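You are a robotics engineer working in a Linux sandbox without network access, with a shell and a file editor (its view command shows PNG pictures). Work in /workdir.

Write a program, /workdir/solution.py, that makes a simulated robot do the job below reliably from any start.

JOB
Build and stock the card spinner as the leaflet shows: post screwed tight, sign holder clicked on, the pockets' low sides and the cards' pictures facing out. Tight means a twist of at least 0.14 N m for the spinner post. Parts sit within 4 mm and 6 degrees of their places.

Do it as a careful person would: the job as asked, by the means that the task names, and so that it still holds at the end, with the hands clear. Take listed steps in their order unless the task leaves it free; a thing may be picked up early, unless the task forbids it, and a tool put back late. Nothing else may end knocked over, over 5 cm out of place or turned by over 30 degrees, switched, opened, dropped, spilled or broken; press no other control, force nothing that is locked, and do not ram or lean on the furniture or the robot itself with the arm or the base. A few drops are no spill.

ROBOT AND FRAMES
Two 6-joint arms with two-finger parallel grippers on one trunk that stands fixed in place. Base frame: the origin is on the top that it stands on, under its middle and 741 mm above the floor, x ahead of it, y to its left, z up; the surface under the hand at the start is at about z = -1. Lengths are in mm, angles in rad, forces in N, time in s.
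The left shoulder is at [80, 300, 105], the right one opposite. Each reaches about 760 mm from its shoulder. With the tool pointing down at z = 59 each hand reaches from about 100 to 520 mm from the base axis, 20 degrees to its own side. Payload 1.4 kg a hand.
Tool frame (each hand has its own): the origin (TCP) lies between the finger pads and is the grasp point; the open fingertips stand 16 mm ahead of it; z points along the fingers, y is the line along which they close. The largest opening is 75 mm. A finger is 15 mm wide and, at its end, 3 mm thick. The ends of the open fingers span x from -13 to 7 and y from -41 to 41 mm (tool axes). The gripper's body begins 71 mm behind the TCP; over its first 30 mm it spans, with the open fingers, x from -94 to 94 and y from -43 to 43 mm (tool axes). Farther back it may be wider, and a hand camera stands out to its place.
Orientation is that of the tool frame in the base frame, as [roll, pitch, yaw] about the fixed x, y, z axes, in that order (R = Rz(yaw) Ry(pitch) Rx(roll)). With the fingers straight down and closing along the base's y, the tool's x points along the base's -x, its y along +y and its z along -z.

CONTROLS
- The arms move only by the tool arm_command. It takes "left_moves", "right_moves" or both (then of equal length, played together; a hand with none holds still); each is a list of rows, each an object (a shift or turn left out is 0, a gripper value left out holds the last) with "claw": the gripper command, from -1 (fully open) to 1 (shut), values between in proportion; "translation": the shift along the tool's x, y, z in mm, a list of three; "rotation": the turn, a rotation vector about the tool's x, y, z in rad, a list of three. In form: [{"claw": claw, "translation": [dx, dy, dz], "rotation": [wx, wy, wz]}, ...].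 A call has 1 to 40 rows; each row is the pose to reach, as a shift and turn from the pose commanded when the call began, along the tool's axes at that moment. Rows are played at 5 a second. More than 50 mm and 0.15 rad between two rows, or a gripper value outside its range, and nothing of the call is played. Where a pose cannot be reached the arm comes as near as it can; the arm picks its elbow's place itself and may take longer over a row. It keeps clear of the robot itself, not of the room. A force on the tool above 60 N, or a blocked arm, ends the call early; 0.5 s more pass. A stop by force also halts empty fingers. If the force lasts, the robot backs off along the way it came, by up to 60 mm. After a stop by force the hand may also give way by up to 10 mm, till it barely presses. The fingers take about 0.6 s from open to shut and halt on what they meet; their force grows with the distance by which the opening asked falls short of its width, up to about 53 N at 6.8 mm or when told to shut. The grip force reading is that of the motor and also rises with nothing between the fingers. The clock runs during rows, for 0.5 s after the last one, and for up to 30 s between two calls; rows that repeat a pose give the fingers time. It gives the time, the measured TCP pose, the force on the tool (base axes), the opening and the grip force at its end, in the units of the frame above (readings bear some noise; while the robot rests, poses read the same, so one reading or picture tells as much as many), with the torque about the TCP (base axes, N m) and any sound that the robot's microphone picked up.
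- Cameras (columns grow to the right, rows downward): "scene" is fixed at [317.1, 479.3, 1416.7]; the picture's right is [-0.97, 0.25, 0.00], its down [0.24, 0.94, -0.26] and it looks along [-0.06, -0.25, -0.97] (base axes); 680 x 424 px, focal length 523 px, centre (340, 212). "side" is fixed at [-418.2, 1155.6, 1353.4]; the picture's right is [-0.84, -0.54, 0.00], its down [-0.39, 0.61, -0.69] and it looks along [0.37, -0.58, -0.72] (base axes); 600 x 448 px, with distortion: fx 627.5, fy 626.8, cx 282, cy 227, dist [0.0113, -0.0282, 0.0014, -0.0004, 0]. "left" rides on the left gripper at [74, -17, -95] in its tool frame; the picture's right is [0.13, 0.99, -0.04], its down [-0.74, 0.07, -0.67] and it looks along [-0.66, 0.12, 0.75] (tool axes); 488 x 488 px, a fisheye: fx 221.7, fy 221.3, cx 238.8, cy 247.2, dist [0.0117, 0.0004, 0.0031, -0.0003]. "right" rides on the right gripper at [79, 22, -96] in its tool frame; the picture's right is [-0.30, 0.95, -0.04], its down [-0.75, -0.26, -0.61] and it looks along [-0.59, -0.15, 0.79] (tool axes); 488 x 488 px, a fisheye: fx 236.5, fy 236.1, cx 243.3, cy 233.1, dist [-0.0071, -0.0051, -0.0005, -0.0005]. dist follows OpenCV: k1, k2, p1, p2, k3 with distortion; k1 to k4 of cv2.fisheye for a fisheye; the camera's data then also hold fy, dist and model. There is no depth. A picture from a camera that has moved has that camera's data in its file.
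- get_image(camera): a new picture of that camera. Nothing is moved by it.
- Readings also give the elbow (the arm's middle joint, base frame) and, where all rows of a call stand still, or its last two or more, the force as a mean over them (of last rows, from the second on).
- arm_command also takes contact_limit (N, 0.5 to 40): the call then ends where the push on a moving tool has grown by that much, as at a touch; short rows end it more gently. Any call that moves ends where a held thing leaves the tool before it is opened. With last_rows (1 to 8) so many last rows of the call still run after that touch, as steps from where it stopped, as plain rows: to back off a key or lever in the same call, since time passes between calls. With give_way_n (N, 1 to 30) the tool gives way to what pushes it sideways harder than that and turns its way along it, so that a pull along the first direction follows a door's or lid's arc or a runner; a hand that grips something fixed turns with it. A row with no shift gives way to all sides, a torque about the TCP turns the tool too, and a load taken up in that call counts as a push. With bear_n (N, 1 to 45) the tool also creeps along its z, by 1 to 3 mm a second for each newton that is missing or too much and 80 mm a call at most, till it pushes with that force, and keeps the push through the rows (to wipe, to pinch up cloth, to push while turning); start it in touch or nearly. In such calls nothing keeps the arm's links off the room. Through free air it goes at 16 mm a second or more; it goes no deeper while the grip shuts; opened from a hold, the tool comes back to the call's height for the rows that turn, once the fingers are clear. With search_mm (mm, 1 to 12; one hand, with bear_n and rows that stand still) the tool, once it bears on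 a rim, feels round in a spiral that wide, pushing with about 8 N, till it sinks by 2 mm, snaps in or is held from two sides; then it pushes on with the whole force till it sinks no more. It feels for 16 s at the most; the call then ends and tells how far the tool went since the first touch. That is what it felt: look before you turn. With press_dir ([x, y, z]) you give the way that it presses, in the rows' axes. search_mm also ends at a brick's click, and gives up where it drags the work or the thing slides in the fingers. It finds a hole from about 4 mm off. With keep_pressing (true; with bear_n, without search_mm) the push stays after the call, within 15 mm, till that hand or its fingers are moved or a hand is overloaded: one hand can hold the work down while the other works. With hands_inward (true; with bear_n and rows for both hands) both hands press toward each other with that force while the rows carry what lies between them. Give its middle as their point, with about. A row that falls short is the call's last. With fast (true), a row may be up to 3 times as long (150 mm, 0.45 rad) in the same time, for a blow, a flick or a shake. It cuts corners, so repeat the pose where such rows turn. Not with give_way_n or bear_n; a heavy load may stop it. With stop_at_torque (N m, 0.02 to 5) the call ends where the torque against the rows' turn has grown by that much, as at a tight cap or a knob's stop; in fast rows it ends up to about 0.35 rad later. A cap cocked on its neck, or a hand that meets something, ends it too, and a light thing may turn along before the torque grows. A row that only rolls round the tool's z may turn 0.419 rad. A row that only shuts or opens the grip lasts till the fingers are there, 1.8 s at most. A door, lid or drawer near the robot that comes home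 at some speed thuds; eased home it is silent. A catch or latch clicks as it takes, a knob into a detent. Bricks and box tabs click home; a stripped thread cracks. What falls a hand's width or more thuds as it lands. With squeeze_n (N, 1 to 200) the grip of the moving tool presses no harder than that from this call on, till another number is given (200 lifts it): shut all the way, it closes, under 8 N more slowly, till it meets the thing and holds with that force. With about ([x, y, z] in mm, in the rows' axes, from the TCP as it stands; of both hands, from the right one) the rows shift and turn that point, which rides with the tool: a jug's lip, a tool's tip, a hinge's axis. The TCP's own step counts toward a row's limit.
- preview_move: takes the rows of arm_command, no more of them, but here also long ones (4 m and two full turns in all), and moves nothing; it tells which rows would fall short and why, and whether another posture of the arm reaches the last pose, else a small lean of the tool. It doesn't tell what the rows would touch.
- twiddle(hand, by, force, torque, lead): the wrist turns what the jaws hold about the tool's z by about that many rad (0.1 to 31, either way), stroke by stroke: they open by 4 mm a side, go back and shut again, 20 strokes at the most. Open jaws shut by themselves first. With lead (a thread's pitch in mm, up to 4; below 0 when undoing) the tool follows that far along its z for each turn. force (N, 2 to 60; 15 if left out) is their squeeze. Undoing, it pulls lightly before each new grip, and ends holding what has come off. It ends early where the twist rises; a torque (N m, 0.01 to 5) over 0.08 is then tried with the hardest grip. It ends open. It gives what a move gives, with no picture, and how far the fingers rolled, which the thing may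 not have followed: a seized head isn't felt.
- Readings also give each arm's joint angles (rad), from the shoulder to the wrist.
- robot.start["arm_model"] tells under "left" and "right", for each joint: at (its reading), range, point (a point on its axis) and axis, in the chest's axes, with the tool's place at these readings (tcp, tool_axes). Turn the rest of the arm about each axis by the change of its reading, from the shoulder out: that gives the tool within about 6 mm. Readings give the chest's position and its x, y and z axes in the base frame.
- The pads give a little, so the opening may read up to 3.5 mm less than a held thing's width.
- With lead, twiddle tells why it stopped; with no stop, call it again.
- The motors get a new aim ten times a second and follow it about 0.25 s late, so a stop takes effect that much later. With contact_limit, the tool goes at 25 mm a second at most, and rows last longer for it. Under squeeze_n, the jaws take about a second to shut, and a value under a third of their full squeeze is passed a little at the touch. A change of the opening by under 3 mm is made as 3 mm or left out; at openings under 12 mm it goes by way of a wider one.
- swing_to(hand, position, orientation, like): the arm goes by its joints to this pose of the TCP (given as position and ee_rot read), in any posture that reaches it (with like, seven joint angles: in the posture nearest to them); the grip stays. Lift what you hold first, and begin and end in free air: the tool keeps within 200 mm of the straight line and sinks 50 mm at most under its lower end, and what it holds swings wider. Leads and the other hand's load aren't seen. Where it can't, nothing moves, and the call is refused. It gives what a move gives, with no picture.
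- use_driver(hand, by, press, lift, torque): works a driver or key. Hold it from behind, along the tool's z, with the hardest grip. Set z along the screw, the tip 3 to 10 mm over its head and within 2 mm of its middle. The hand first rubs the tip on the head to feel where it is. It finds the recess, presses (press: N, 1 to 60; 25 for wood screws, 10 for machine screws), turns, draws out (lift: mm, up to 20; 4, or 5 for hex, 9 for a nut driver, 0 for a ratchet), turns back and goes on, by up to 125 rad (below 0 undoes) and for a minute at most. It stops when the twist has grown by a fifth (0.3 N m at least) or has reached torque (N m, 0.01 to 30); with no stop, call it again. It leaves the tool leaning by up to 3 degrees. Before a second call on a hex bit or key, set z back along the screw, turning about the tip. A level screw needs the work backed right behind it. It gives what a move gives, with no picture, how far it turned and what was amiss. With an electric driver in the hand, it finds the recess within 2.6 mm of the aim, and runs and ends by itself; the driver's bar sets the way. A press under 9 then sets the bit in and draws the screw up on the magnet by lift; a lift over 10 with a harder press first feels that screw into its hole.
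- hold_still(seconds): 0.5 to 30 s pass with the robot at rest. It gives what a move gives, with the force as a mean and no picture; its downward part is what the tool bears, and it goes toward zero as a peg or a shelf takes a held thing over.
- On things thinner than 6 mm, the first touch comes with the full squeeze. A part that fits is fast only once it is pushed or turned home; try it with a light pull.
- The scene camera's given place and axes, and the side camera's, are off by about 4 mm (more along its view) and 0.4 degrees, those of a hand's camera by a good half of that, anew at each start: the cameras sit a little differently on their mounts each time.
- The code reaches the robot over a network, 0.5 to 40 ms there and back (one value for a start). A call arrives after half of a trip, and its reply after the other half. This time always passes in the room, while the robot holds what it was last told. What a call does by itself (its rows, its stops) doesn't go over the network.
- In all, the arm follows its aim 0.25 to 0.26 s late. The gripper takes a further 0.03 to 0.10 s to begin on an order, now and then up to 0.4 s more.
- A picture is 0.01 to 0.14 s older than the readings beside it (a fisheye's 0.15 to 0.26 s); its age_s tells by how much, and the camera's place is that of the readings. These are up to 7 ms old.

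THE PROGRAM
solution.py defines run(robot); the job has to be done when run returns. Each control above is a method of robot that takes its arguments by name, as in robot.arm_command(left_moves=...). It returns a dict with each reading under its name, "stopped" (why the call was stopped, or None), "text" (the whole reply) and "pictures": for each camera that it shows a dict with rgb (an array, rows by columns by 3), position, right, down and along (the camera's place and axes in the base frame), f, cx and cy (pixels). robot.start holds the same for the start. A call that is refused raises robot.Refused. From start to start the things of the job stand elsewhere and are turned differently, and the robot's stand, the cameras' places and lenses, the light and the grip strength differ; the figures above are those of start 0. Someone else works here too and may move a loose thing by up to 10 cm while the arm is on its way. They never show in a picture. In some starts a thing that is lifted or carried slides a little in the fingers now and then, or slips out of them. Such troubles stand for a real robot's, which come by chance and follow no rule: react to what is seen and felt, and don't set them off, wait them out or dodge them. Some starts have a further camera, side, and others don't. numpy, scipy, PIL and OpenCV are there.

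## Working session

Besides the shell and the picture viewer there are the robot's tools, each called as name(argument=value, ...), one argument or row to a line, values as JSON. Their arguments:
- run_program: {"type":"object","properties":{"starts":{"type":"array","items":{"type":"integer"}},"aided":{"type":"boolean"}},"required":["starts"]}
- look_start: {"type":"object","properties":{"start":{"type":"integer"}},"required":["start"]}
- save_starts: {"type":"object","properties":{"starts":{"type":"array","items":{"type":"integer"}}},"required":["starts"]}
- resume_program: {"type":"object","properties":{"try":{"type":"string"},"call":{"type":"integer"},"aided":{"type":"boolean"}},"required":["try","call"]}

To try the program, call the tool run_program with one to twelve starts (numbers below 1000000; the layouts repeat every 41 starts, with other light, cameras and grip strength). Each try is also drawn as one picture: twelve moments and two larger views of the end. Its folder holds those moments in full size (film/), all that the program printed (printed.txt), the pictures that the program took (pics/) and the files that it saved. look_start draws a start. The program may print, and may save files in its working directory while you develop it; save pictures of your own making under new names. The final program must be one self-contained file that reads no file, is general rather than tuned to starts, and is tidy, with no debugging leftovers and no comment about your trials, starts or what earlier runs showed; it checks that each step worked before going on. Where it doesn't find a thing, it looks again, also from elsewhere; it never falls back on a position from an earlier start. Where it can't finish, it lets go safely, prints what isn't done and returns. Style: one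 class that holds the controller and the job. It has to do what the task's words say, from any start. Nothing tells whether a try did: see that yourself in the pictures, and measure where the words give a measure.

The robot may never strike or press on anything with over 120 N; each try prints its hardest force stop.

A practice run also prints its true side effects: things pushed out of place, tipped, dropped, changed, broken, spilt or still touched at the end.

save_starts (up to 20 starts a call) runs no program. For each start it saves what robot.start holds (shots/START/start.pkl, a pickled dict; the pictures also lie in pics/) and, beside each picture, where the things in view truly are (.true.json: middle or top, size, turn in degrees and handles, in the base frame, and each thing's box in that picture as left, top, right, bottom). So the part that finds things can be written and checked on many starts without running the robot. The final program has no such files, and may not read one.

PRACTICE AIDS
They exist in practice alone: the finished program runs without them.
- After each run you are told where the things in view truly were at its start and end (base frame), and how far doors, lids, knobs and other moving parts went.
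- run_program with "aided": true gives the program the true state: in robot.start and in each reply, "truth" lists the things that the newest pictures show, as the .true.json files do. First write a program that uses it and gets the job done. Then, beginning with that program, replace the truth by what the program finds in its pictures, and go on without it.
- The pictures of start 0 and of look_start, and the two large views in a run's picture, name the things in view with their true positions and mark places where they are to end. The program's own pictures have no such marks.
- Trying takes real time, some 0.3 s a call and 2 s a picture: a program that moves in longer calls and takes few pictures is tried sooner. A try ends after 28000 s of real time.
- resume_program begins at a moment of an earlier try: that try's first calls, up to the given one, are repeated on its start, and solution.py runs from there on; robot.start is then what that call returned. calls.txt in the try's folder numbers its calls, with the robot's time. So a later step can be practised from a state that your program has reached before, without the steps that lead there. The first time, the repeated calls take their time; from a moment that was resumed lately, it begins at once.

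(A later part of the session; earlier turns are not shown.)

View /workdir/runs/053_start363/film.png

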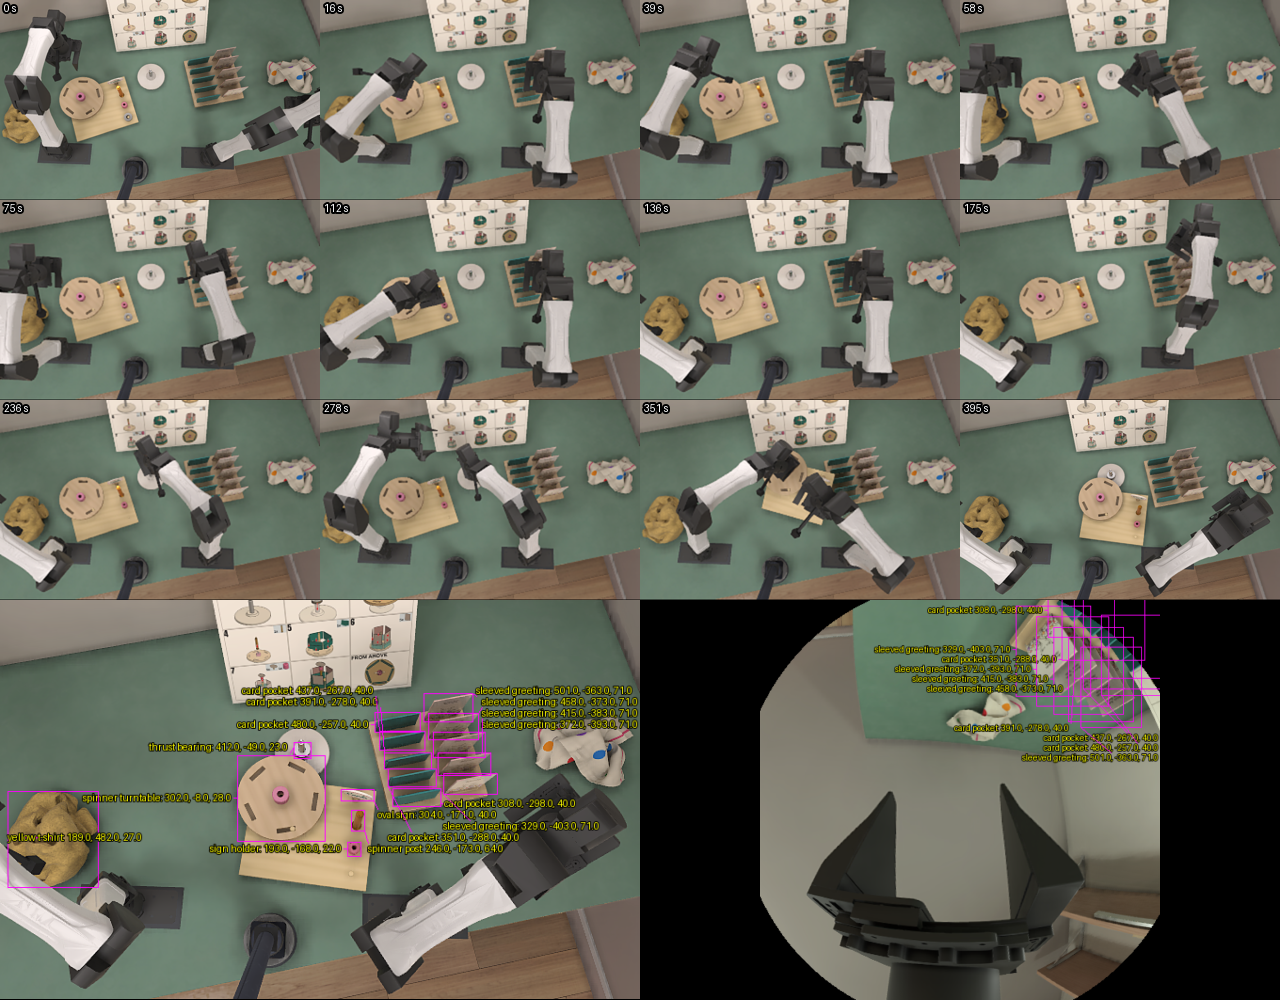

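```bash
cd /workdir && dev/seg 053_start363 174 192 | cut -c1-260 | head -70
```

```text
 174 r follow<travel 20 169 -448.8 308.1 lag 1.1 -0.4 0.1 F 0 -2 3 gap 53.8 0
STATE bearing1 174
MOVE turntable left 0.97 to foot pitch 40 0 0 26 swivel 0 call 174
 175 l follow<travel 11 287 253.2 71.7 lag -0.3 1.4 3.5 F 0 1 1 gap 53.1 0
fit 35 turntable 177 share 0.38 413 d -0.5 0.2 1.1 0 -0 0 err -4.1 0.6 -2.7 yaw -1 tilt 0.0/1
fit 36 turntable 177 share 0.38 0.39 425 d -2.2 -1.6 0.3 0 -0 -0 err -1.8 2.8 -3.5 yaw -1 tilt 0.0/1
REFIT turntable 0.39 413 0.61
 settle 0.5 -1.6 -2.8 -0.2 -0.7 -1 bias 0.5 -1.6 -2.8
 180 l take_hold 5 286.1 252.2 42.6 lag -1.2 1.8 3.6 F 0 1 1 gap 53.1 0
 settle -0.5 -0.5 -0.8 0.1 -0 0.1 bias 0 -2.1 -3.6
 183 l move_fingers<take_hold 4 282 253 36 lag -4.9 3.3 1.9 F -1 -1 0 gap 35.8 53.6
 184 l lift 7 273.4 257.6 46.4 lag -8.8 7.7 -11.2 F 4 4 -6 gap 35.8 54.3
 185 l follow<travel 25 390.7 -20.3 112.6 lag -10.1 19.4 -7.6 F -4 3 -4 gap 35.6 53.6
 186 r follow<travel 20 424.3 -216.8 155.3 lag -1.1 -1.4 1.9 F 1 1 1 gap 74.8 0
stack 188 190 0.16 340 moved -0.1 0.5 0 0 
stack 188 190 0.17 340 moved -0.1 0.6 0 0 
stack 188 190 0.16 340 moved -0.2 0.6 0 0 
MISHAP the foot is no longer where it was call 190
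STATE mishap190 190
 191 r move_fingers<recover 4 424.4 -216.5 155.2 lag -1 -1.1 1.8 F 0 0 0 gap 74.8 0
 192 r follow<travel 20 168 -447.9 308.2 lag 0.2 0.6 0.2 F -1 0 2 gap 74.8 0.1
```

```bash
cd /workdir && for r in 053_start360 053_start366 053_start332 053_start336 053_start339; do grep -A14 "^MOVE turntable" runs/$r/trace.txt | grep -E "MOVE|move_fingers<take_hold|lift|follow<travel" | head -5 | cut -c1-200; echo; done; cat src/d_parts.py
```

```text
MOVE turntable left 0.01 to foot pitch 0 [ 0.  0. 28.] swivel 0 call 173 t 312.7
  174 l follow<travel 15 [237.2 577.1  75.2] lag [-0.5  0.2  1.4] F [ 0  0 -1] Tz -0.01 gap 55.2 0.0 t 317.0
  182 l move_fingers<take_hold 4 [238.  577.5  38.7] lag [ 0.9 -0.1  1.3] F [0 0 2] Tz 0.03 gap 37.5 54.0 t 327.9
  183 l glide<lift 7 [237.1 576.9  57.5] lag [-0.7 -0.1 -3.5] F [ 0  1 -5] Tz 0.01 gap 37.5 54.3 t 329.8
  184 l follow<travel 31 [300.3 302.5 131.4] lag [ 0.1 -0.3  1.2] F [ 2  1 -2] Tz -0.02 gap 37.5 53.8 t 337.7

MOVE turntable left 0.0 to foot pitch 0 [ 0.  0. 25.] swivel 0 call 172 t 298.0
  173 l follow<travel 17 [238.7 462.7  65.1] lag [-0.8  0.4  0.9] F [2 2 1] Tz 0.08 gap 51.6 0.0 t 303.0
  181 l move_fingers<take_hold 4 [240.7 461.9  32.1] lag [1.  0.9 1. ] F [0 0 2] Tz 0.07 gap 33.6 50.1 t 313.8
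  182 l glide<lift 7 [240.9 462.1  53.5] lag [ 1.5  1.2 -1.8] F [ 1  1 -2] Tz -0.01 gap 33.6 50.1 t 315.8
  183 l follow<travel 26 [309.8 195.4 118.6] lag [ 1.8 -1.4  5.1] F [ 0  0 -1] Tz 0.01 gap 33.6 49.7 t 322.5

MOVE turntable left 0.61 to foot pitch 40 [ 0.  0. 24.] swivel 0 call 178 t 285.3
  179 l follow<travel 11 [358.6 307.4  66.8] lag [0.5 2.2 0.7] F [0 1 0] Tz -0.02 gap 50.2 0.0 t 289.4
  187 l move_fingers<take_hold 4 [359.1 304.5  34.8] lag [ 0.5 -0.3  1.1] F [-1  0  1] Tz -0.03 gap 32.4 54.5 t 300.4
  188 l glide<lift 7 [355.  304.2  52.2] lag [-4.2  0.5 -6.6] F [-2 -1 -3] Tz 0.01 gap 32.4 54.2 t 302.3
  189 l follow<travel 24 [389.6   2.5 109.8] lag [-2.3  3.6 -4.3] F [-2  2 -3] Tz 0.03 gap 32.4 54.0 t 308.6

MOVE turntable left 0.0 to foot pitch 0 [ 0.  0. 24.] swivel 0 call 176 t 315.3
  177 l follow<travel 16 [257.9 544.3  70.6] lag [0.5 0.  2.5] F [0 1 2] Tz -0.02 gap 50.6 0.0 t 320.0
  184 l move_fingers<take_hold 4 [257.4 543.3  35. ] lag [ 0.7 -0.2  1.3] F [0 0 1] Tz 0.03 gap 32.8 56.1 t 329.4
  185 l glide<lift 6 [256.2 542.9  53.4] lag [-0.4 -0.7 -3.6] F [-1 -1 -3] Tz 0.02 gap 32.8 56.3 t 331.2
  186 l follow<travel 37 [315.6 220.  119.4] lag [1.9 0.4 2.9] F [ 0  1 -2] Tz -0.01 gap 32.8 55.9 t 340.1

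MOVE turntable left 0.13 to foot pitch -16 [ 0.  0. 26.] swivel 0 call 173 t 289.8
  174 l follow<travel 14 [286.7 488.7  71.4] lag [ 0.3 -0.3  1.4] F [1 1 1] Tz 0.01 gap 54.0 0.1 t 294.3
  181 l move_fingers<take_hold 4 [289.1 480.9  38.6] lag [0.  1.3 1.3] F [ 0 -1  1] Tz 0.02 gap 34.6 54.3 t 304.0
  182 l glide<lift 7 [289.7 478.8  60.2] lag [ 0.6 -0.8 -1.5] F [ 0  0 -3] Tz 0.02 gap 34.6 54.4 t 306.0
  183 l follow<travel 40 [334.1 373.6 258.2] lag [1.5 0.  3.1] F [-1  0 -2] Tz 0.0 gap 34.6 53.8 t 315.8



# ---------------------------------------------------------------------------- the parts

# The kit's measures at size 1; its true size is found from the turntable. Each part's frame lies
# in the middle of its underside. The low side of a pocket and the picture of a card face along x.
COLLAR, SPINDLE, STUD = 20.0, 73.0, 85.0
BEARING, DISC, HUB = 10.0, 15.5, 38.0
SLOT_CIRCLE, SLOT_STEP = 78.1, 72 * DEG
POST_SHOULDER, POST, THREAD = 107.5, 115.5, 5.4
HOLDER, SOCKET = 29.2, 15.5
TAB, POCKET_FLOOR, LOW_WALL, HIGH_WALL = 11.0, 3.3, 32.6, 62.6
CARD = 119.5
RACK, RACK_PLACES, CARD_ROW = 17.0, 46.6 * np.arange(-2, 3), -113.3


def kit(size):
    """The kinds of parts: their shapes, and by what colour, section and turns they are found."""
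    slot = frame((-5.2, 5.2), (-21, 21), 0)
    slots = [turn(2, i * SLOT_STEP) @ shift(SLOT_CIRCLE, 0, DISC) for i in range(5)]
    ovals = [moved(shift(x, 0, 42) @ np.diag([1, 37, 21, 1]) @ turn(1, np.pi / 2), rim(1, 0, 60))
             for x in (-1.7, 1.7)]
    rack = box((-116.5, 116.5), (-171.3, 61.7), (0, RACK))
    shapes = {
        "foot": shape_of([drum(65.2, 0, 8.2), drum(23.3, 13.7, COLLAR, 19.1), drum(6.7, COLLAR, SPINDLE),
                          drum(2.3, SPINDLE, STUD), hull(drum(64, 8, 13.5, 23).corners)]),
        "bearing": shape_of([drum(19.1, 0, BEARING)], [rim(8.0, BEARING), rim(19.1, 3.3), rim(19.1, 6.7)]),
        "turntable": shape_of([drum(100.4, 0, DISC), drum(18.6, DISC, HUB - 0.4)],
                              [moved(pose, slot) for pose in slots] + [rim(6.8, HUB - 0.4)]),
        "post": shape_of([drum(11.3, 0, 3), drum(11.3, 3, 7, 7.5), drum(7.5, 7, POST_SHOULDER),
                          drum(5.8, POST_SHOULDER, POST)]),
        "holder": shape_of([drum(13.3, 0.6, HOLDER - 1.2, bevel=1.5)], [rim(4.5, HOLDER - 1.2)]),
        "sign": shape_of([hull(np.vstack(ovals)[::2, :3], ovals), drum(4, 0, 24)]),
        "pocket": shape_of([box((-6.3, -3.1), (-47.7, 47.7), (0, HIGH_WALL)),
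                            box((-3.1, 6.3), (-47.7, 47.7), (0, LOW_WALL)),
                            box((-4, 4), (-19.5, 19.5), (-TAB, 0))],
                           [frame((-3.1, 3.1), (-44.6, 44.6), LOW_WALL)]),
        "card": shape_of([box((-1.5, 1.5), (-43.7, 43.7), (0, CARD))]),
        "stocked card": shape_of([hull(np.vstack([frame((-4, 2), (-43.7, 43.7), 0),    # all that it sways through
                                                  frame((-1.5, 14), (-43.7, 43.7), CARD)])[:, :3])]),
        "stock": shape_of([drum(98, 0, DISC + POCKET_FLOOR + CARD, 104)]),    # the room that pockets and cards take
        "rack": shape_of([rack], [moved(shift(x, 0, RACK), slot) for x in RACK_PLACES]),
        "full rack": shape_of([rack] + [box((x - 5, x + 5), (-48.3, 48.3), (RACK, RACK + HIGH_WALL))
                                        for x in RACK_PLACES]
                              + [hull(box((x - 2, x + 2), (CARD_ROW - 44, CARD_ROW + 44),
                                          (RACK, RACK + CARD)).corners) for x in RACK_PLACES]),
    }
    shapes["fallen post"] = shapes["post"]
    any_way, one_way, two_ways = np.arange(-90, 90, 6) * DEG, [0.0], [0.0, np.pi]
    level, reversible = [np.eye(4)], [turn(2, angle) for angle in two_ways]
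    leans = [turn(2, yaw) @ turn(1, 14 * DEG) for yaw in np.arange(0, 360, 60) * DEG]
    fallen = [way @ shift(0, size * POST / 2, 9) @ turn(0, np.pi / 2) for way in reversible]
    # The colour, the section that has it, the yaws of that section, the attitudes in which the
    # part shows such a section, and the mass (kg).
    traits = {
        "foot": ("white", [drum(62, 5, 9)], one_way, level, 0.8),
        "bearing": ("steel", [drum(17, 8, 10)], one_way, level + leans, 0.05),
        "turntable": ("pink", [drum(17, 28, 32)], one_way, [turn(2, i * SLOT_STEP / 4) for i in range(4)], 0.29),
        "post": ("brass", [drum(6, 73, 77)], one_way, level, 0.12),
        "fallen post": ("brass", [box((-5, 5), (-48, 48), (7, 11))], any_way, fallen, 0.12),
        "holder": ("pink", [drum(12, 16, 20)], one_way, level, 0.01),
        "sign": ("white", [box((-1, 1), (-32, 32), (40, 44))], any_way, level, 0.01),
        "pocket": ("teal", [box((-4, 4), (-46, 46), (23, 27))], any_way, reversible, 0.04),
        "card": ("white", [box((-1, 1), (-41, 41), (88, 92))], any_way, level, 0.01),
        "full rack": ("teal", [box((x - 3, x + 3), (-46, 46), (62, 66)) for x in RACK_PLACES],
                      any_way, reversible, 0.8),
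    }
    traits.update({name: (None, [rack], any_way, level, 0.01) for name in ("stocked card", "stock", "rack")})
    kinds = {name: SimpleNamespace(name=name, shape=scaled(shapes[name], size), colour=colour,
                                   section=scaled(shape_of(section), size), yaws=yaws, attitudes=attitudes,
                                   weight=9.81 * mass * size ** 3)
             for name, (colour, section, yaws, attitudes, mass) in traits.items()}
    # Where the pads may go, how thick the part is there, the turns that leave it alike for the
    # fingers, their squeeze (N), and how far it rises till it is free.
    all_ways = np.arange(0, 360, 15) * DEG
    holds = {
        "bearing": ([(0, 0, 11 / size)], 38.2, all_ways, 40, 20),
        "turntable": ([(0, 0, 27.5)], 37.2, all_ways, 200, 25),
        "post": ([(0, 0, 70), (0, 0, 88)], 15.0, all_ways, 200, 30),
        "holder": ([(0, 0, 19)], 26.6, all_ways, 200, 25),
        "sign": ([(0, 0, 46), (0, 0, 61)], 3.4, two_ways, 30, 25),
        "pocket": ([(-4.7, y, 54) for y in (0, -17, 17, -34, 34)] + [(-4.7, y, 59) for y in (0, -10, 10)],
                   3.2, one_way, 40, 25),
        "card": ([(0, y, CARD - z) for y in (0, -24, 24) for z in (18, 28, 38)], 3.0, one_way, 25, 22),
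        "stocked card": ([(5, 0, CARD - 18)], 3.0, one_way, 25, 22),
    }
    for name, (pads, thickness, alike, squeeze, rise) in holds.items():
        grips = [hand_pose(size * np.array(pad), yaw * DEG, pitch * DEG) @ shift(z=-PAD) for pad in pads
                 for yaw in ((90, -90) if alike is one_way else (90,)) for pitch in range(-40, 73, 8)]
        vars(kinds[name]).update(grips=grips, thickness=size * thickness, alike=alike, squeeze=squeeze,
                                 opening=size * thickness + (17 if thickness > 6 else 14), rise=rise)
    kinds["stocked card"].opening += 12
    # The part that it sits on, its poses there, and how deep it goes in.
    seats = {
        "bearing": ("foot", [upright(COLLAR * UP, yaw) for yaw in all_ways], STUD - COLLAR),
        "turntable": ("foot", [upright((COLLAR + BEARING) * UP, yaw) for yaw in all_ways],
                      STUD - COLLAR - BEARING),
        "post": ("foot", [upright((SPINDLE + THREAD) * UP, yaw) for yaw in all_ways], STUD - SPINDLE - THREAD),
        "holder": ("post", [upright(POST_SHOULDER * UP, yaw) for yaw in all_ways], POST - POST_SHOULDER),
        "sign": ("holder", [upright((HOLDER - SOCKET) * UP, yaw) for yaw in all_ways], SOCKET),
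        "pocket": ("turntable", slots, TAB),
        "card": ("pocket", [shift(1.0, 0, POCKET_FLOOR) @ turn(1, -3 * DEG)], LOW_WALL - POCKET_FLOOR),
    }
    for name, (host, poses, depth) in seats.items():
        vars(kinds[name]).update(host=host, depth=size * depth, stand_off=6.0 * (name == "card"),
                                 seats=[shift(*(size - 1) * pose[:3, 3]) @ pose for pose in poses],
                                 on_spindle=name in ("bearing", "turntable"), loose=name in ("pocket", "card", "sign"))
    return kinds


def seat_on(on, pose, depth, swivel=0.0):
    """A seat: the thing that it is on, the pose there, how deep a part goes in, and by how much the
    part is turned in the fingers beforehand."""
    return SimpleNamespace(on=on, pose=pose, depth=depth, swivel=swivel)
```

```bash
cd /workdir && ls runs/053_start363/pics | tail -30; ls runs/053_start363/film; cat runs/053_start363/printed.txt | tail; ls runs/*_start{35,76,117,158,199,240,281,322} -d 2>/dev/null
```

```text
200_right.json
200_right.png
202_left.json
202_left.png
208_left.json
208_left.png
221_left.json
221_left.png
223_right.json
223_right.png
227_left.json
227_left.png
230_right.json
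230_right.png
234_right.json
234_right.png
237_right.json
237_right.png
241_right.json
241_right.png
243_left.json
243_left.png
246_right.json
246_right.png
250_right.json
250_right.png
253_right.json
253_right.png
256_right.json
256_right.png
00_0s.png
01_16s.png
02_39s.png
03_58s.png
04_75s.png
05_112s.png
06_136s.png
07_175s.png
08_236s.png
09_278s.png
10_351s.png
11_395s.png
Looking again: the foot is no longer where it was.
Stopping: the foot is lost or has fallen over.
Not done: the turntable on the bearing, the post screwed tight, the pockets in their slots, the cards in the pockets, the holder clicked on, the sign in its holder.
```

```bash
cd /workdir && cat src/q_job.py
```

```text
    # ------------------------------------------------------------------------ handling a part

    def root(self, thing):
        return self.root(thing.on) if thing.on else thing

    def as_one(self, thing):
        """The shape, in a thing's frame, of all that it is joined to, and the other bodies."""
        parts = self.stack(self.root(thing))
        return joined([(part.kind.shape, inverse(thing.pose) @ part.pose) for part in parts]), self.bodies(*parts)

    def refit_stack(self, root, views):
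        """Measures where the rack or the spinner stands, and how the turntable is turned, in the
        view that shows it best. Tells whether it is still about where it was."""
        turning = self.turntable.on is root
        base = self.turntable if turning else root
        (shape, bodies), spread = self.as_one(base), [2, 2, 0.3, 0, 0, 0.01 + 0.04 * turning, 0]
        turns = [turn(2, angle * DEG) for angle in (range(-32, 33, 8) if turning else [0])]
        shifts = [shift(x, y) for x, y in itertools.product(range(-16, 17, 8), repeat=2)]

        def likelihood(each):
            return 1 - norm(difference(each.pose, base.pose) * [0.01, 0.01, 0, 0, 0, 0.2])

        found = base
        for trials in (turns, shifts, turns):
            found = max([fit([view], shape, found.pose @ trial, spread, bodies) for view in views for trial in trials],
                        key=lambda each: each.share * max(each.count - 70, 0) ** 0.3 * likelihood(each))
            plog('stack', [v.call for v in views], [], found.share, found.count, 'moved', (difference(found.pose, base.pose) * [1, 1, 1, 57, 57, 57])[[0, 1, 2, 5]].round(1), dev_err(base.kind, found.pose))  #D
            if trials is turns and found.share * likelihood(found) > 0.44:
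                break
        if found.count > 80 and found.share * likelihood(found) > 0.29:
            self.relocate(root, shift(*difference(found.pose, base.pose)[:3]) @ root.pose)
            self.relocate(base, found.pose)
            return True
        return False

    def refit(self, thing, views):
        """Measures a resting thing afresh, unless it is hidden; tells whether it may still be there.
        The farther it seems to have shifted, the more clearly it has to show."""
        if self.root(thing) is self.foot:
            return self.refit_stack(self.foot, views)
        flat, leaning = len(thing.kind.yaws) > 1 or lean(thing.pose) > 1, thing.kind.name == "card"
        stand = upright(thing.pose[:3, 3], heading(thing.pose))
        poses = [thing.pose] + [stand @ turn(1, angle * DEG) for angle in range(-6, 7, 3) if leaning]
        poses = [shift(x, y) @ pose for pose in poses for x, y in itertools.product((0, -4, 4, -8, 8), repeat=2)]

        def shifted(each):
            return norm(difference(each.pose, thing.pose)[:2])

        spread = [1.2, 1.2, 0.5, 0, 0.03 * leaning, 0.015 * flat, 0]
        if self.measure(thing, views, spread, pivot=stand).count < 30:
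            return True
        found = self.measure(thing, views, spread, poses, stand,
                             lambda each: each.share * each.count ** 0.3 * (1 - 0.02 * shifted(each)))
        plog('REFIT', thing.kind.name, found.share, found.count, shifted(found))  #D
        there = found.share > 0.22 + 0.025 * shifted(found)
        self.relocate(thing, found.pose if there else thing.pose)
        return there

    def holds(self, hand, kind):
        """Whether the fingers are as far apart as a kind of part is thick."""
        return max(kind.thickness - 4, 1) < self.arms[hand].gap < kind.thickness + 2.5

    def check_hold(self, hand, kind):
        if not self.holds(hand, kind):
            raise RuntimeError(f"the {kind.name} is not between the fingers")

    def take_hold(self, hand, thing, grip):
        """Grips a thing, after a last look at it."""
        arm, kind = self.arms[hand], thing.kind
        clear = inverse(thing.pose) @ self.way_out(hand, kind, thing.pose, grip, [thing])[1]
        if not self.travel(hand, self.motors(hand, thing.pose @ clear), kind.opening):
            raise RuntimeError(f"there is no way to the {kind.name}")
        if not self.refit(thing, [self.look(hand)]):
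            raise RuntimeError(f"the {kind.name} is no longer where it was")
        self.settle(hand, thing.pose @ clear, PAD * UP, 1.5)
        self.glide(hand, [shift(z=4) @ thing.pose @ grip])
        self.settle(hand, thing.pose @ grip, PAD * UP, 0.8)
        self.move_fingers(hand, 0, kind.squeeze)
        self.check_hold(hand, kind)
        slip = to_vector(inverse(self.tool(hand)) @ thing.pose @ grip)
        arm.held, arm.in_hand = thing, to_pose(slip * [1, 0, 1, 0, 1, 0]) @ inverse(grip)

    def lift(self, hand):
        """Lifts a thing that has just been gripped out of its seat."""
        arm, thing = self.arms[hand], self.arms[hand].held
        thing.on, arm.load = None, thing.kind.weight
        self.glide(hand, [shift(z=thing.kind.rise) @ thing.pose @ inverse(arm.in_hand)], 30)
        self.check_hold(hand, thing.kind)

    def carry(self, hand, tool):
        """Takes a held thing to where the tool has a pose."""
        arm = self.arms[hand]
        arrived = self.travel(hand, self.motors(hand, tool))
        arm.held.pose = self.tool(hand) @ arm.in_hand
        self.check_hold(hand, arm.held.kind)
        if not arrived:
            raise RuntimeError(f"there is no way for the {arm.held.kind.name}")

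    def anchor(self, seat, views):
        """Makes views agree on where a seat is, and takes its place as the first of them shows it."""
        root, eye = self.root(seat.on), views[0].pose
        if not self.refit_stack(root, views):
            raise RuntimeError(f"the {root.kind.name} is no longer where it was")
        mouth, (shape, bodies) = seat.on.pose @ seat.pose @ shift(z=seat.depth), self.as_one(seat.on)
        sway = 0.6 + (mouth[2, 3] - root.pose[2, 3] > 150)
        for view, (spread, within) in itertools.product(views, ((2.0, np.inf), (sway, 65))):
            seen = fit([view], shape, seat.on.pose, [spread] * 3 + [0] * 4, bodies, mouth, within)
            plog('  anchor', view.hand, seen.share, seen.count, difference(seat.on.pose, seen.pose)[:3].round(1))  #D
            view.pose = shift(*difference(seat.on.pose, seen.pose)[:3]) @ view.pose
        back = eye @ inverse(views[0].pose)
        self.relocate(root, back @ root.pose)
        for view in views:
            view.pose = back @ view.pose
        plog('stack own', dev_err(seat.on.kind, seat.on.pose), 'anchor')  #D

    def sight_in(self, hand, seat, hands):
        """Measures the pose of a held thing against its seat, by the cameras of some hands. It may
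        have slid and turned in the fingers."""
        arm = self.arms[hand]
        thing, views = arm.held, [self.look(each) for each in hands]
        self.check_hold(hand, thing.kind)
        thing.pose, pads = self.tool(hand) @ arm.in_hand, self.tool(hand) @ shift(z=PAD)
        self.anchor(seat, views)
        if seat.on.kind.name == "pocket":
            seat.on.pose = self.measure(seat.on, views, [0.5, 0.5, 0, 0, 0, 0.015, 0]).pose
        spread = [1.5, 1.0, 1.5, 0.006, 0.025, 0.006 + 0.03 * (thing is self.turntable), 0]

        def merit(each):
            fingers = apply(inverse(each.pose) @ pads, np.outer((-8, 0, 7), UP))
            return each.share * each.count ** 0.2 * (distance_to(thing.kind.shape, fingers).min() < 3)

        found = self.measure(thing, views, spread, pivot=pads)
        for most in (16, 48):
            slides = [shift(z=-drop) @ pads @ turn(1, angle * DEG) @ inverse(pads) @ thing.pose
                      for drop in range(-5, 21, 5) for angle in range(-most, most + 1, 8)]
            slid = self.measure(thing, views, spread, slides, pads, merit)
            plog('SLID', thing.kind.name, merit(found), merit(slid), (difference(slid.pose, found.pose) * [1, 1, 1, 57, 57, 57]).round(1)) if merit(slid) > merit(found) * (1 + 2 / np.sqrt(found.count + 1)) else 0  #D
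            found = slid if merit(slid) > merit(found) * (1 + 2 / np.sqrt(found.count + 1)) else found
            if found.share > 0.38:
                break
        if found.share < 0.28:
            raise RuntimeError(f"the {thing.kind.name} cannot be made out in the fingers")
        thing.pose, arm.in_hand = found.pose, inverse(self.tool(hand)) @ found.pose

    def seen_from(self, goal, hand):
        """Where a held thing is, in the frame of its goal."""
        return (inverse(goal) @ self.tool(hand) @ self.arms[hand].in_hand)[:3, 3]

    def line_up(self, hand, seat, hands):
        """Brings a held thing just over the mouth of its seat."""
        arm = self.arms[hand]
        hover = seat.pose @ shift(arm.held.kind.stand_off, 0, seat.depth + HOVER)
        for _ in range(3):
            self.sight_in(hand, seat, hands)
            miss = difference(arm.held.pose, seat.on.pose @ hover)
            if norm(miss * [1, 1, 0.3, 30, 30, 30]) < 1.2:
                break
            tool = seat.on.pose @ hover @ inverse(arm.in_hand)
            joints = self.motors(hand, tool)
            if joint_room(joints) < -0.04 or self.clearance(hand, joints, touching=[arm.held, seat.on]) < -7:
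                raise RuntimeError(f"the {arm.held.kind.name} has turned in the fingers")
            self.settle(hand, tool, arm.in_hand[:3, 3], 0.6)

    def enter(self, hand, goal, depth):
        """Lowers a held thing in short steps into the mouth of a seat, which begins a depth over
        the goal. Tells whether it got in, and did not come down on the rim."""
        arm, aim = self.arms[hand], depth + HOVER
        mouth = depth - self.size * (STUD - SPINDLE) * arm.held.kind.on_spindle
        grip, inside = inverse(arm.in_hand), max(mouth - 5, 0.55 * mouth)
        self.glide(hand, [goal @ shift(z=aim + 3) @ grip], 30, squeeze_n=arm.held.kind.squeeze)
        for aim in np.arange(aim, inside - 7, -3):
            self.glide(hand, [goal @ shift(z=aim) @ grip], 20)
            x, y, height = self.seen_from(goal, hand)
            if height - aim > 4.5 or height < inside - 2:
                break
            if aim >= mouth:
                arm.bias = np.clip(arm.bias - 0.5 * goal[:3, :3] @ [x, y, 0], -8, 8)
                DEV.miss = [round(x, 1), round(y, 1)]  #D
        if height > inside:
            self.play(hand, [arm.aim], press=2 - arm.load)
        plog('PECK', arm.held.kind.name, DEV.miss, self.seen_from(goal, hand).round(1), 'aim', aim, 'mouth', mouth); DEV.miss = []  #D
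        return self.seen_from(goal, hand)[2] < inside

    def slide_home(self, hand, goal):
        """Pushes a thing that is in the mouth of its seat down to its goal; tells whether it is well in.
        On the spindle it is held lightly, swayed where it rides on the shoulder, and turned where it binds."""
        arm, kind, binds = self.arms[hand], self.arms[hand].held.kind, 0
        height, press, side = self.seen_from(goal, hand)[2], -arm.load, np.cross(self.tool(hand)[:3, 1], UP)
        well_in = kind.depth - 20 if kind.on_spindle else 5 if arm.held is self.holder else 3
        while press < 9:
            lower = (shift(*side * SWAYS[binds] * (height > well_in)) @ goal @ shift(z=max(height - 7, -2))
                     @ turn(2, 12 * DEG * np.sin(2 * binds)))
            self.glide(hand, [lower @ inverse(arm.in_hand)], 20, press=press,
                       squeeze_n=11 if kind.on_spindle else kind.squeeze)
            before, height = height, self.seen_from(goal, hand)[2]
            if height < 2.5 and press > 2:
                break
            if kind.on_spindle and before - height < 3.5 and height > 4 and binds < len(SWAYS) - 1:
                binds += 1
                plog('ROCK', height, self.seen_from(goal, hand))  #D
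            elif before - height < 2 or height < 2.5:
                press += 2.5
        plog('HOME', self.seen_from(goal, hand).round(1), press)  #D
        return height < well_in

    def insert(self, hand, seat):
        """Carries a held thing to its seat and puts it in, with the other hand watching."""
        arm, thing = self.arms[hand], self.arms[hand].held
        above = seat.on.pose @ seat.pose @ shift(thing.kind.stand_off, 0, self.headroom(seat))
        self.carry(hand, above @ inverse(arm.in_hand))
        if not seat.depth:
            self.settle(hand, shift(z=-6) @ above @ inverse(arm.in_hand), arm.in_hand[:3, 3], 1.5)
            self.slide_home(hand, seat.on.pose @ seat.pose)
            return
        half = min(thing.kind.shape.corners[:, 1].max(), 44) * (thing.kind.name in ("pocket", "card"))
        mouth = apply(seat.on.pose @ seat.pose, [(8, y, seat.depth + 2) for y in (-half, 0, half)])
        avoid = [(self.tool(hand) @ arm.mount)[:3, 3]]
        avoid += [apply(above, (0, y, 80)) for y in (-250, 250) if half]    # a flat thing shows little edge on
        watching = self.aim_camera(OTHER[hand], mouth, 180, self.bodies(), avoid, 0.4)
        for places in SEARCH - [thing.kind.stand_off / 5, 0]:
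            self.line_up(hand, seat, (hand, OTHER[hand])[:1 + watching])
            for x, y in places:
                goal = seat.on.pose @ seat.pose @ shift(x, y)
                if self.enter(hand, goal, seat.depth) and self.slide_home(hand, goal):
                    return
                self.check_hold(hand, thing.kind)
            self.glide(hand, [above @ inverse(arm.in_hand)])
        raise RuntimeError(f"the {thing.kind.name} does not go in")

    def let_go(self, hand):
        """Opens the fingers and draws them clear of the thing that they held."""
        arm = self.arms[hand]
        thing, arm.held, arm.load = arm.held, None, 0.0
        self.play(hand, [arm.aim])
        self.play(hand, [(arm.aim + 2 * arm.joints) / 3])    # so that the hand does not spring when it opens
        pose = self.tool(hand) @ arm.in_hand
        self.move_fingers(hand, thing.kind.opening)
        self.glide(hand, [self.way_out(hand, thing.kind, pose, inverse(arm.in_hand), [thing, thing.on])[1]])

    def is_seated(self, hand, thing, seat):
        """Whether a thing that was let go is all the way down in its seat. If it stands higher or
        askew, its pose is set right; if it is not there at all, that is an error."""
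        views = [self.look(each) for each in (hand, OTHER[hand])]
        if seat.depth:
            self.anchor(seat, views)
        spread, leans = [1.5, 1.5, 2, 0.02, 0.02, 0.02, 0], (0, 3, 6) if thing.kind.name == "card" else [0]
        found = self.measure(thing, views, spread, [thing.pose @ turn(1, angle * DEG) for angle in leans])
        others = [self.measure(thing, views, spread, [thing.pose @ shift(z=height) @ turn(1, angle * DEG)
                                                      for height in np.arange(5, seat.depth + 6, 5) for angle in leans])]
        if thing.kind.name in ("pocket", "card"):
            askew = [thing.pose @ shift(z=seat.depth / 2) @ turn(0, along * DEG) @ turn(1, across * DEG)
                     for along in (-17, -9, 0, 9, 17) for across in (-16, -8, 0, 8, 16)]
            others.append(self.measure(thing, views, [2, 2, 3, 0.05, 0.05, 0.02, 0], askew))
        for other in others:
            found = other if other.share > 1.15 * found.share and other.count > 0.7 * found.count else found
        miss = to_vector(inverse(thing.pose) @ found.pose)
        plog('DONE', thing.kind.name, found.share, found.count, others[-1].share, (to_vector(inverse(thing.pose) @ found.pose) * [1, 1, 1, 57, 57, 57]).round(1), dev_err(thing.kind, thing.pose), self.heard)  #D
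        if found.share < 0.2:
            thing.on = None
            raise RuntimeError(f"the {thing.kind.name} is not in its seat")
        seated = miss[2] <= 4 and abs(miss[3]) < 5 * DEG and abs(miss[4]) < (5 + max(leans)) * DEG
        thing.pose = thing.pose if seated else found.pose
        return seated
```

```bash
cd /workdir && cat src/r_steps.py src/x_run.py
```

```text
    # ------------------------------------------------------------------------ the job's steps

    def arc(self, hand, grip):
        """The longest clockwise run of grips, around the post's axis, that a hand can go through."""
        grips = [turn(2, angle * DEG) @ grip for angle in range(0, -360, -6)]
        axis = shift(*self.post.pose[:3, 3])
        free = [self.strain(hand, axis @ each, self.post.kind.opening, [self.post]) < 4 for each in grips]
        runs = itertools.groupby(zip(free * 2, grips * 2), key=lambda pair: pair[0])
        run = max(([each for _, each in pairs] for reached, pairs in runs if reached), key=len, default=[])
        return run[max(0, len(run) // 2 - 15):][:31]

    def twist_exceeds(self, torque, sureness=4.0):
        """Whether the mean of some of the latest twists is over a torque, by a multiple of its noise.
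        The first turns go freely, and show the joints' friction."""
        excess = np.array(self.twists[:-25:-1]) - np.median(self.twists[:50]) - torque
        return any((excess.cumsum() > sureness * TWIST_NOISE * np.sqrt(np.arange(len(excess)) + 1))[1:])

    def screw_on(self, hand):
        """Turns the held post on its stud, stroke by stroke, till it is tight; tells whether it is.
        Once it binds the strokes are short, for the foot may turn along; then it is pressed down harder."""
        arm, post, press = self.arms[hand], self.post, 4.0
        arc = self.arc(hand, shift(z=THREAD / 2) @ inverse(arm.in_hand))
        if len(arc) < 7:
            raise RuntimeError("the hand has no room to turn the post")
        first = min(np.argmin([norm(difference(grip, self.tool(hand))[3:]) for grip in arc]), len(arc) - 4)
        for left in range(480 // len(arc), -1, -1):
            aims, binding = [self.motors(hand, shift(*post.pose[:3, 3] + arm.bias) @ grip) for grip in arc], 0
            for end in range(first + 3, len(arc), 3):
                self.play(hand, aims[end - 2:end + 1], press=press)
                self.twists.append(self.reply[hand + "_torque"][2])
                tight, binding = self.twist_exceeds(TIGHT, min(left, 4)), binding + self.twist_exceeds(TIGHT / 2)
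                if tight or binding > 3:
                    break
            plog('TWIST', press, np.array(self.twists[-((end - first) // 3):]) - np.median(self.twists[:50]))  #D
            self.play(hand, [arm.aim], press=0)
            self.move_fingers(hand, post.kind.opening)
            before = self.turntable.pose
            if not self.refit_stack(self.foot, [self.look(each) for each in HANDS]):
                raise RuntimeError("the foot has slid away")
            plog('STANDING', tr('post'), tr('foot'))  #D
            if tight:
                return True
            if norm(difference(self.turntable.pose, before)[3:]) > 0.15:
                press = min(press + 6, 16)
            self.play(hand, aims[end::-1], press=0)
            self.settle(hand, shift(*post.pose[:3, 3]) @ arc[0], PAD * UP, 1.6)
            self.move_fingers(hand, 0)
            first = 0
        return False

    def click_on(self, hand):
        """Presses the held holder down, harder and harder, as far as the wrist can in this posture.
        Tells whether it was heard to snap on."""
        arm = self.arms[hand]
        for press in np.arange(6, min(52, MOST_GIVE / abs(give(hand, arm.aim)).max()), 3):
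            if self.heard & CLICKS or not self.play(hand, [arm.aim], press=press):
                break
        plog('PRESS', press, self.seen_from(self.holder.pose, hand), self.heard)  #D
        self.play(hand, [arm.aim], press=0)
        return bool(self.heard & CLICKS)

    def spin(self, spun, angle):
        """Turns the turntable, by a pocket or a card on it, or the sign in its cup toward an angle."""
        hand, part, grip, steps = self.plan_spin(spun, angle)
        if len(steps) < 2:
            raise RuntimeError(f"no hand can turn the {spun.kind.name}")
        plog('SPIN', hand, part.kind.name, angle / DEG, steps[-1] / DEG)  #D
        self.take_hold(hand, part, grip)
        grip = inverse(spun.pose) @ self.tool(hand)
        tools = [spun.pose @ turn(2, step) @ grip for step in steps[-1] * eased(1.5 * len(steps))]
        self.play(hand, [self.motors(hand, shift(*self.arms[hand].bias) @ tool) for tool in tools], press=1.5)
        self.relocate(spun, spun.pose @ turn(2, steps[-1]))
        self.let_go(hand)
        self.refit(spun, [self.look(hand)])

    def swivel(self, hand, seat):
        """Turns the lightly held sign upright in the fingers: its stem's end rests against the side
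        of the holder, and the hand pushes on round that point as hard as it takes."""
        arm, goal = self.arms[hand], seat.on.pose @ seat.pose
        grip = swivelled(inverse(arm.in_hand), seat.swivel)
        ahead = unit((goal @ grip @ arm.in_hand - goal)[:3, 3] * [1, 1, 0])
        tool = shift(*(seat.depth - 13) * UP - 16 * self.size * ahead) @ goal @ grip
        length, slant, force = apply(grip, PAD * UP)[2], abs(seat.swivel), 0.5

        def leaning(angle, back=0.0):
            return shift(*length * (np.cos(angle) - 1) * UP - (length * np.sin(angle) + back) * ahead) @ tool

        self.carry(hand, leaning(slant, 14))
        self.settle(hand, leaning(slant, 8), PAD * UP, 1.0)
        while slant > -force * DEG and force < 5:
            joints = self.motors(hand, shift(*arm.bias) @ leaning(slant - 3 * DEG))
            way = np.cos(slant / 2) * ahead + np.sin(slant / 2) * UP
            self.play(hand, [joints + force * give(hand, joints, way)] * 2, squeeze_n=2)
            behind = (apply(tool, PAD * UP) - apply(self.tool(hand), PAD * UP)) @ ahead
            before, slant = slant, min(slant, np.arcsin(np.clip(behind / length, -1, 1)))
            force += 0.4 * (before - slant < 2 * DEG)
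            plog('SWIVEL', slant / DEG, force)  #D
        arm.in_hand = inverse(swivelled(grip, -np.sign(seat.swivel) * (slant + force * DEG)))
        self.glide(hand, [leaning(slant, 6), shift(z=28) @ leaning(slant, 8)], 30, squeeze_n=self.sign.kind.squeeze)

    def carry_out(self, move):
        """Takes a part to a seat, or farther into the one that it is in, makes it fast, and checks that
        it sits there."""
        hand, thing, seat = move.hand, move.thing, move.seat
        plog('MOVE', thing.kind.name, hand, move.cost, 'to', seat.on.kind.name, 'pitch', round(np.arctan2(-move.grip[2, 0], -move.grip[2, 2]) / DEG), apply(move.grip, PAD * UP).round(), 'swivel', round(seat.swivel / DEG), 'call', DEV.calls, 't', self.reply['time_s'])  #D
        if self.root(thing) is self.foot:
            self.take_hold(hand, thing, move.grip)
            self.slide_home(hand, seat.on.pose @ seat.pose)
        else:
            if not self.arms[hand].held:
                self.take_hold(hand, thing, move.grip)
                self.lift(hand)
            if seat.swivel:
                self.swivel(hand, seat)
            self.heard.clear()
            self.insert(hand, seat)
        thing.pose, thing.on, thing.move = seat.on.pose @ seat.pose, seat.on if seat.depth else None, move
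        if thing is self.post and seat.on is self.foot:
            thing.pose = thing.pose @ shift(z=-self.size * THREAD)
            fast = self.screw_on(hand)
        else:
            fast = seat.on is not self.post or self.click_on(hand)
        self.let_go(hand)
        if not (self.is_seated(hand, thing, seat) and fast):
            thing.on = None if thing.kind.loose else thing.on
            raise RuntimeError(f"the {thing.kind.name} is not home yet")
        thing.home = self.root(thing) is self.foot
        if seat.on.kind.name == "pocket":
            thing.kind = self.kinds["stocked card"]

    def recover(self, thing):
        """After a mishap, takes the arms clear and finds the spinner and a part afresh."""
        for hand, arm in self.arms.items():
            if arm.held and arm.held.on:
                self.let_go(hand)
            elif not (arm.held and self.holds(hand, arm.held.kind)):
                arm.held, arm.load = None, 0.0
                self.move_fingers(hand, min(arm.gap + 14, OPEN))
        self.park_both()
        self.find_again(self.foot)
        if thing.kind.loose and self.root(thing) is self.foot:    # a loose fit is not forced, but put in anew
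            thing.on = None
        if self.root(thing) is not self.foot and not any(arm.held for arm in self.arms.values()):
            self.find_again(self.root(thing))

    def mount(self, parts):
        """Puts all the parts of one kind on the spinner."""
        mishaps = 0
        while waiting := [part for part in parts if not part.home]:
            move = self.next_move(waiting)
            if move.cost == np.inf:
                raise RuntimeError(f"no hand can take the {waiting[0].kind.name} to its place")
            try:
                if move.spin:
                    self.spin(self.spun_for(move.thing), move.spin)
                else:
                    self.carry_out(move)
            except RuntimeError as mishap:
                plog('MISHAP', mishap, 'call', DEV.calls); dev_state(self, 'mishap%d' % DEV.calls)  #D
                mishaps += 1
                if mishaps > MISHAPS:
                    raise
                print(f"Looking again: {mishap}.")
                self.recover(move.thing)
            self.park_both()
            DEV.n += 1; dev_state(self, '%s%d' % (parts[0].kind.name.split()[-1], len(waiting)) + 's' * bool(move.spin))  #D

    def park_both(self):
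        for hand in HANDS * 2:
            if not self.arms[hand].held:
                self.park(hand)

    def steps(self):
        """The leaflet's steps, each with its parts."""
        return {"the bearing on the foot": [self.bearing], "the turntable on the bearing": [self.turntable],
                "the post screwed tight": [self.post], "the pockets in their slots": self.pockets,
                "the cards in the pockets": self.cards, "the holder clicked on": [self.holder],
                "the sign in its holder": [self.sign]}

    def give_up(self):
        """Sets down what a hand still holds, and takes the arms clear."""
        for hand, arm in self.arms.items():
            if arm.held and not arm.held.on and self.holds(hand, arm.held.kind):
                move = self.plan_held(hand, [])
                with contextlib.suppress(RuntimeError):
                    if move.cost < np.inf:
                        self.insert(hand, move.seat)
                pose = self.tool(hand) @ arm.in_hand
                with contextlib.suppress(RuntimeError):
                    self.slide_home(hand, shift(z=self.floor - pose[2, 3]) @ pose)    # till it rests on something
            if arm.held:
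                self.let_go(hand)
        self.park_both()

    def build(self):
        """Goes through the steps, and tells what is not done at the end."""
        try:
            self.park_both()
            for parts in self.steps().values():
                self.mount(parts)
        except Exception as trouble:    # whatever it is, the hands let go safely
            plog(traceback.format_exc()); dev_state(self, 'fail')  #D
            print(f"Stopping: {trouble}.")
            with contextlib.suppress(RuntimeError, self.robot.Refused):
                self.give_up()
        undone = [step for step, parts in self.steps().items() if not all(part.home for part in parts)]
        print(f"Not done: {', '.join(undone)}." if undone else "The spinner is built and stocked.")


def run(robot):
    job = SpinnerJob(robot)
    try:
        job.survey()
    except (RuntimeError, robot.Refused) as trouble:
        print(f"Nothing is done: {trouble}.")
        return
    job.build()
```

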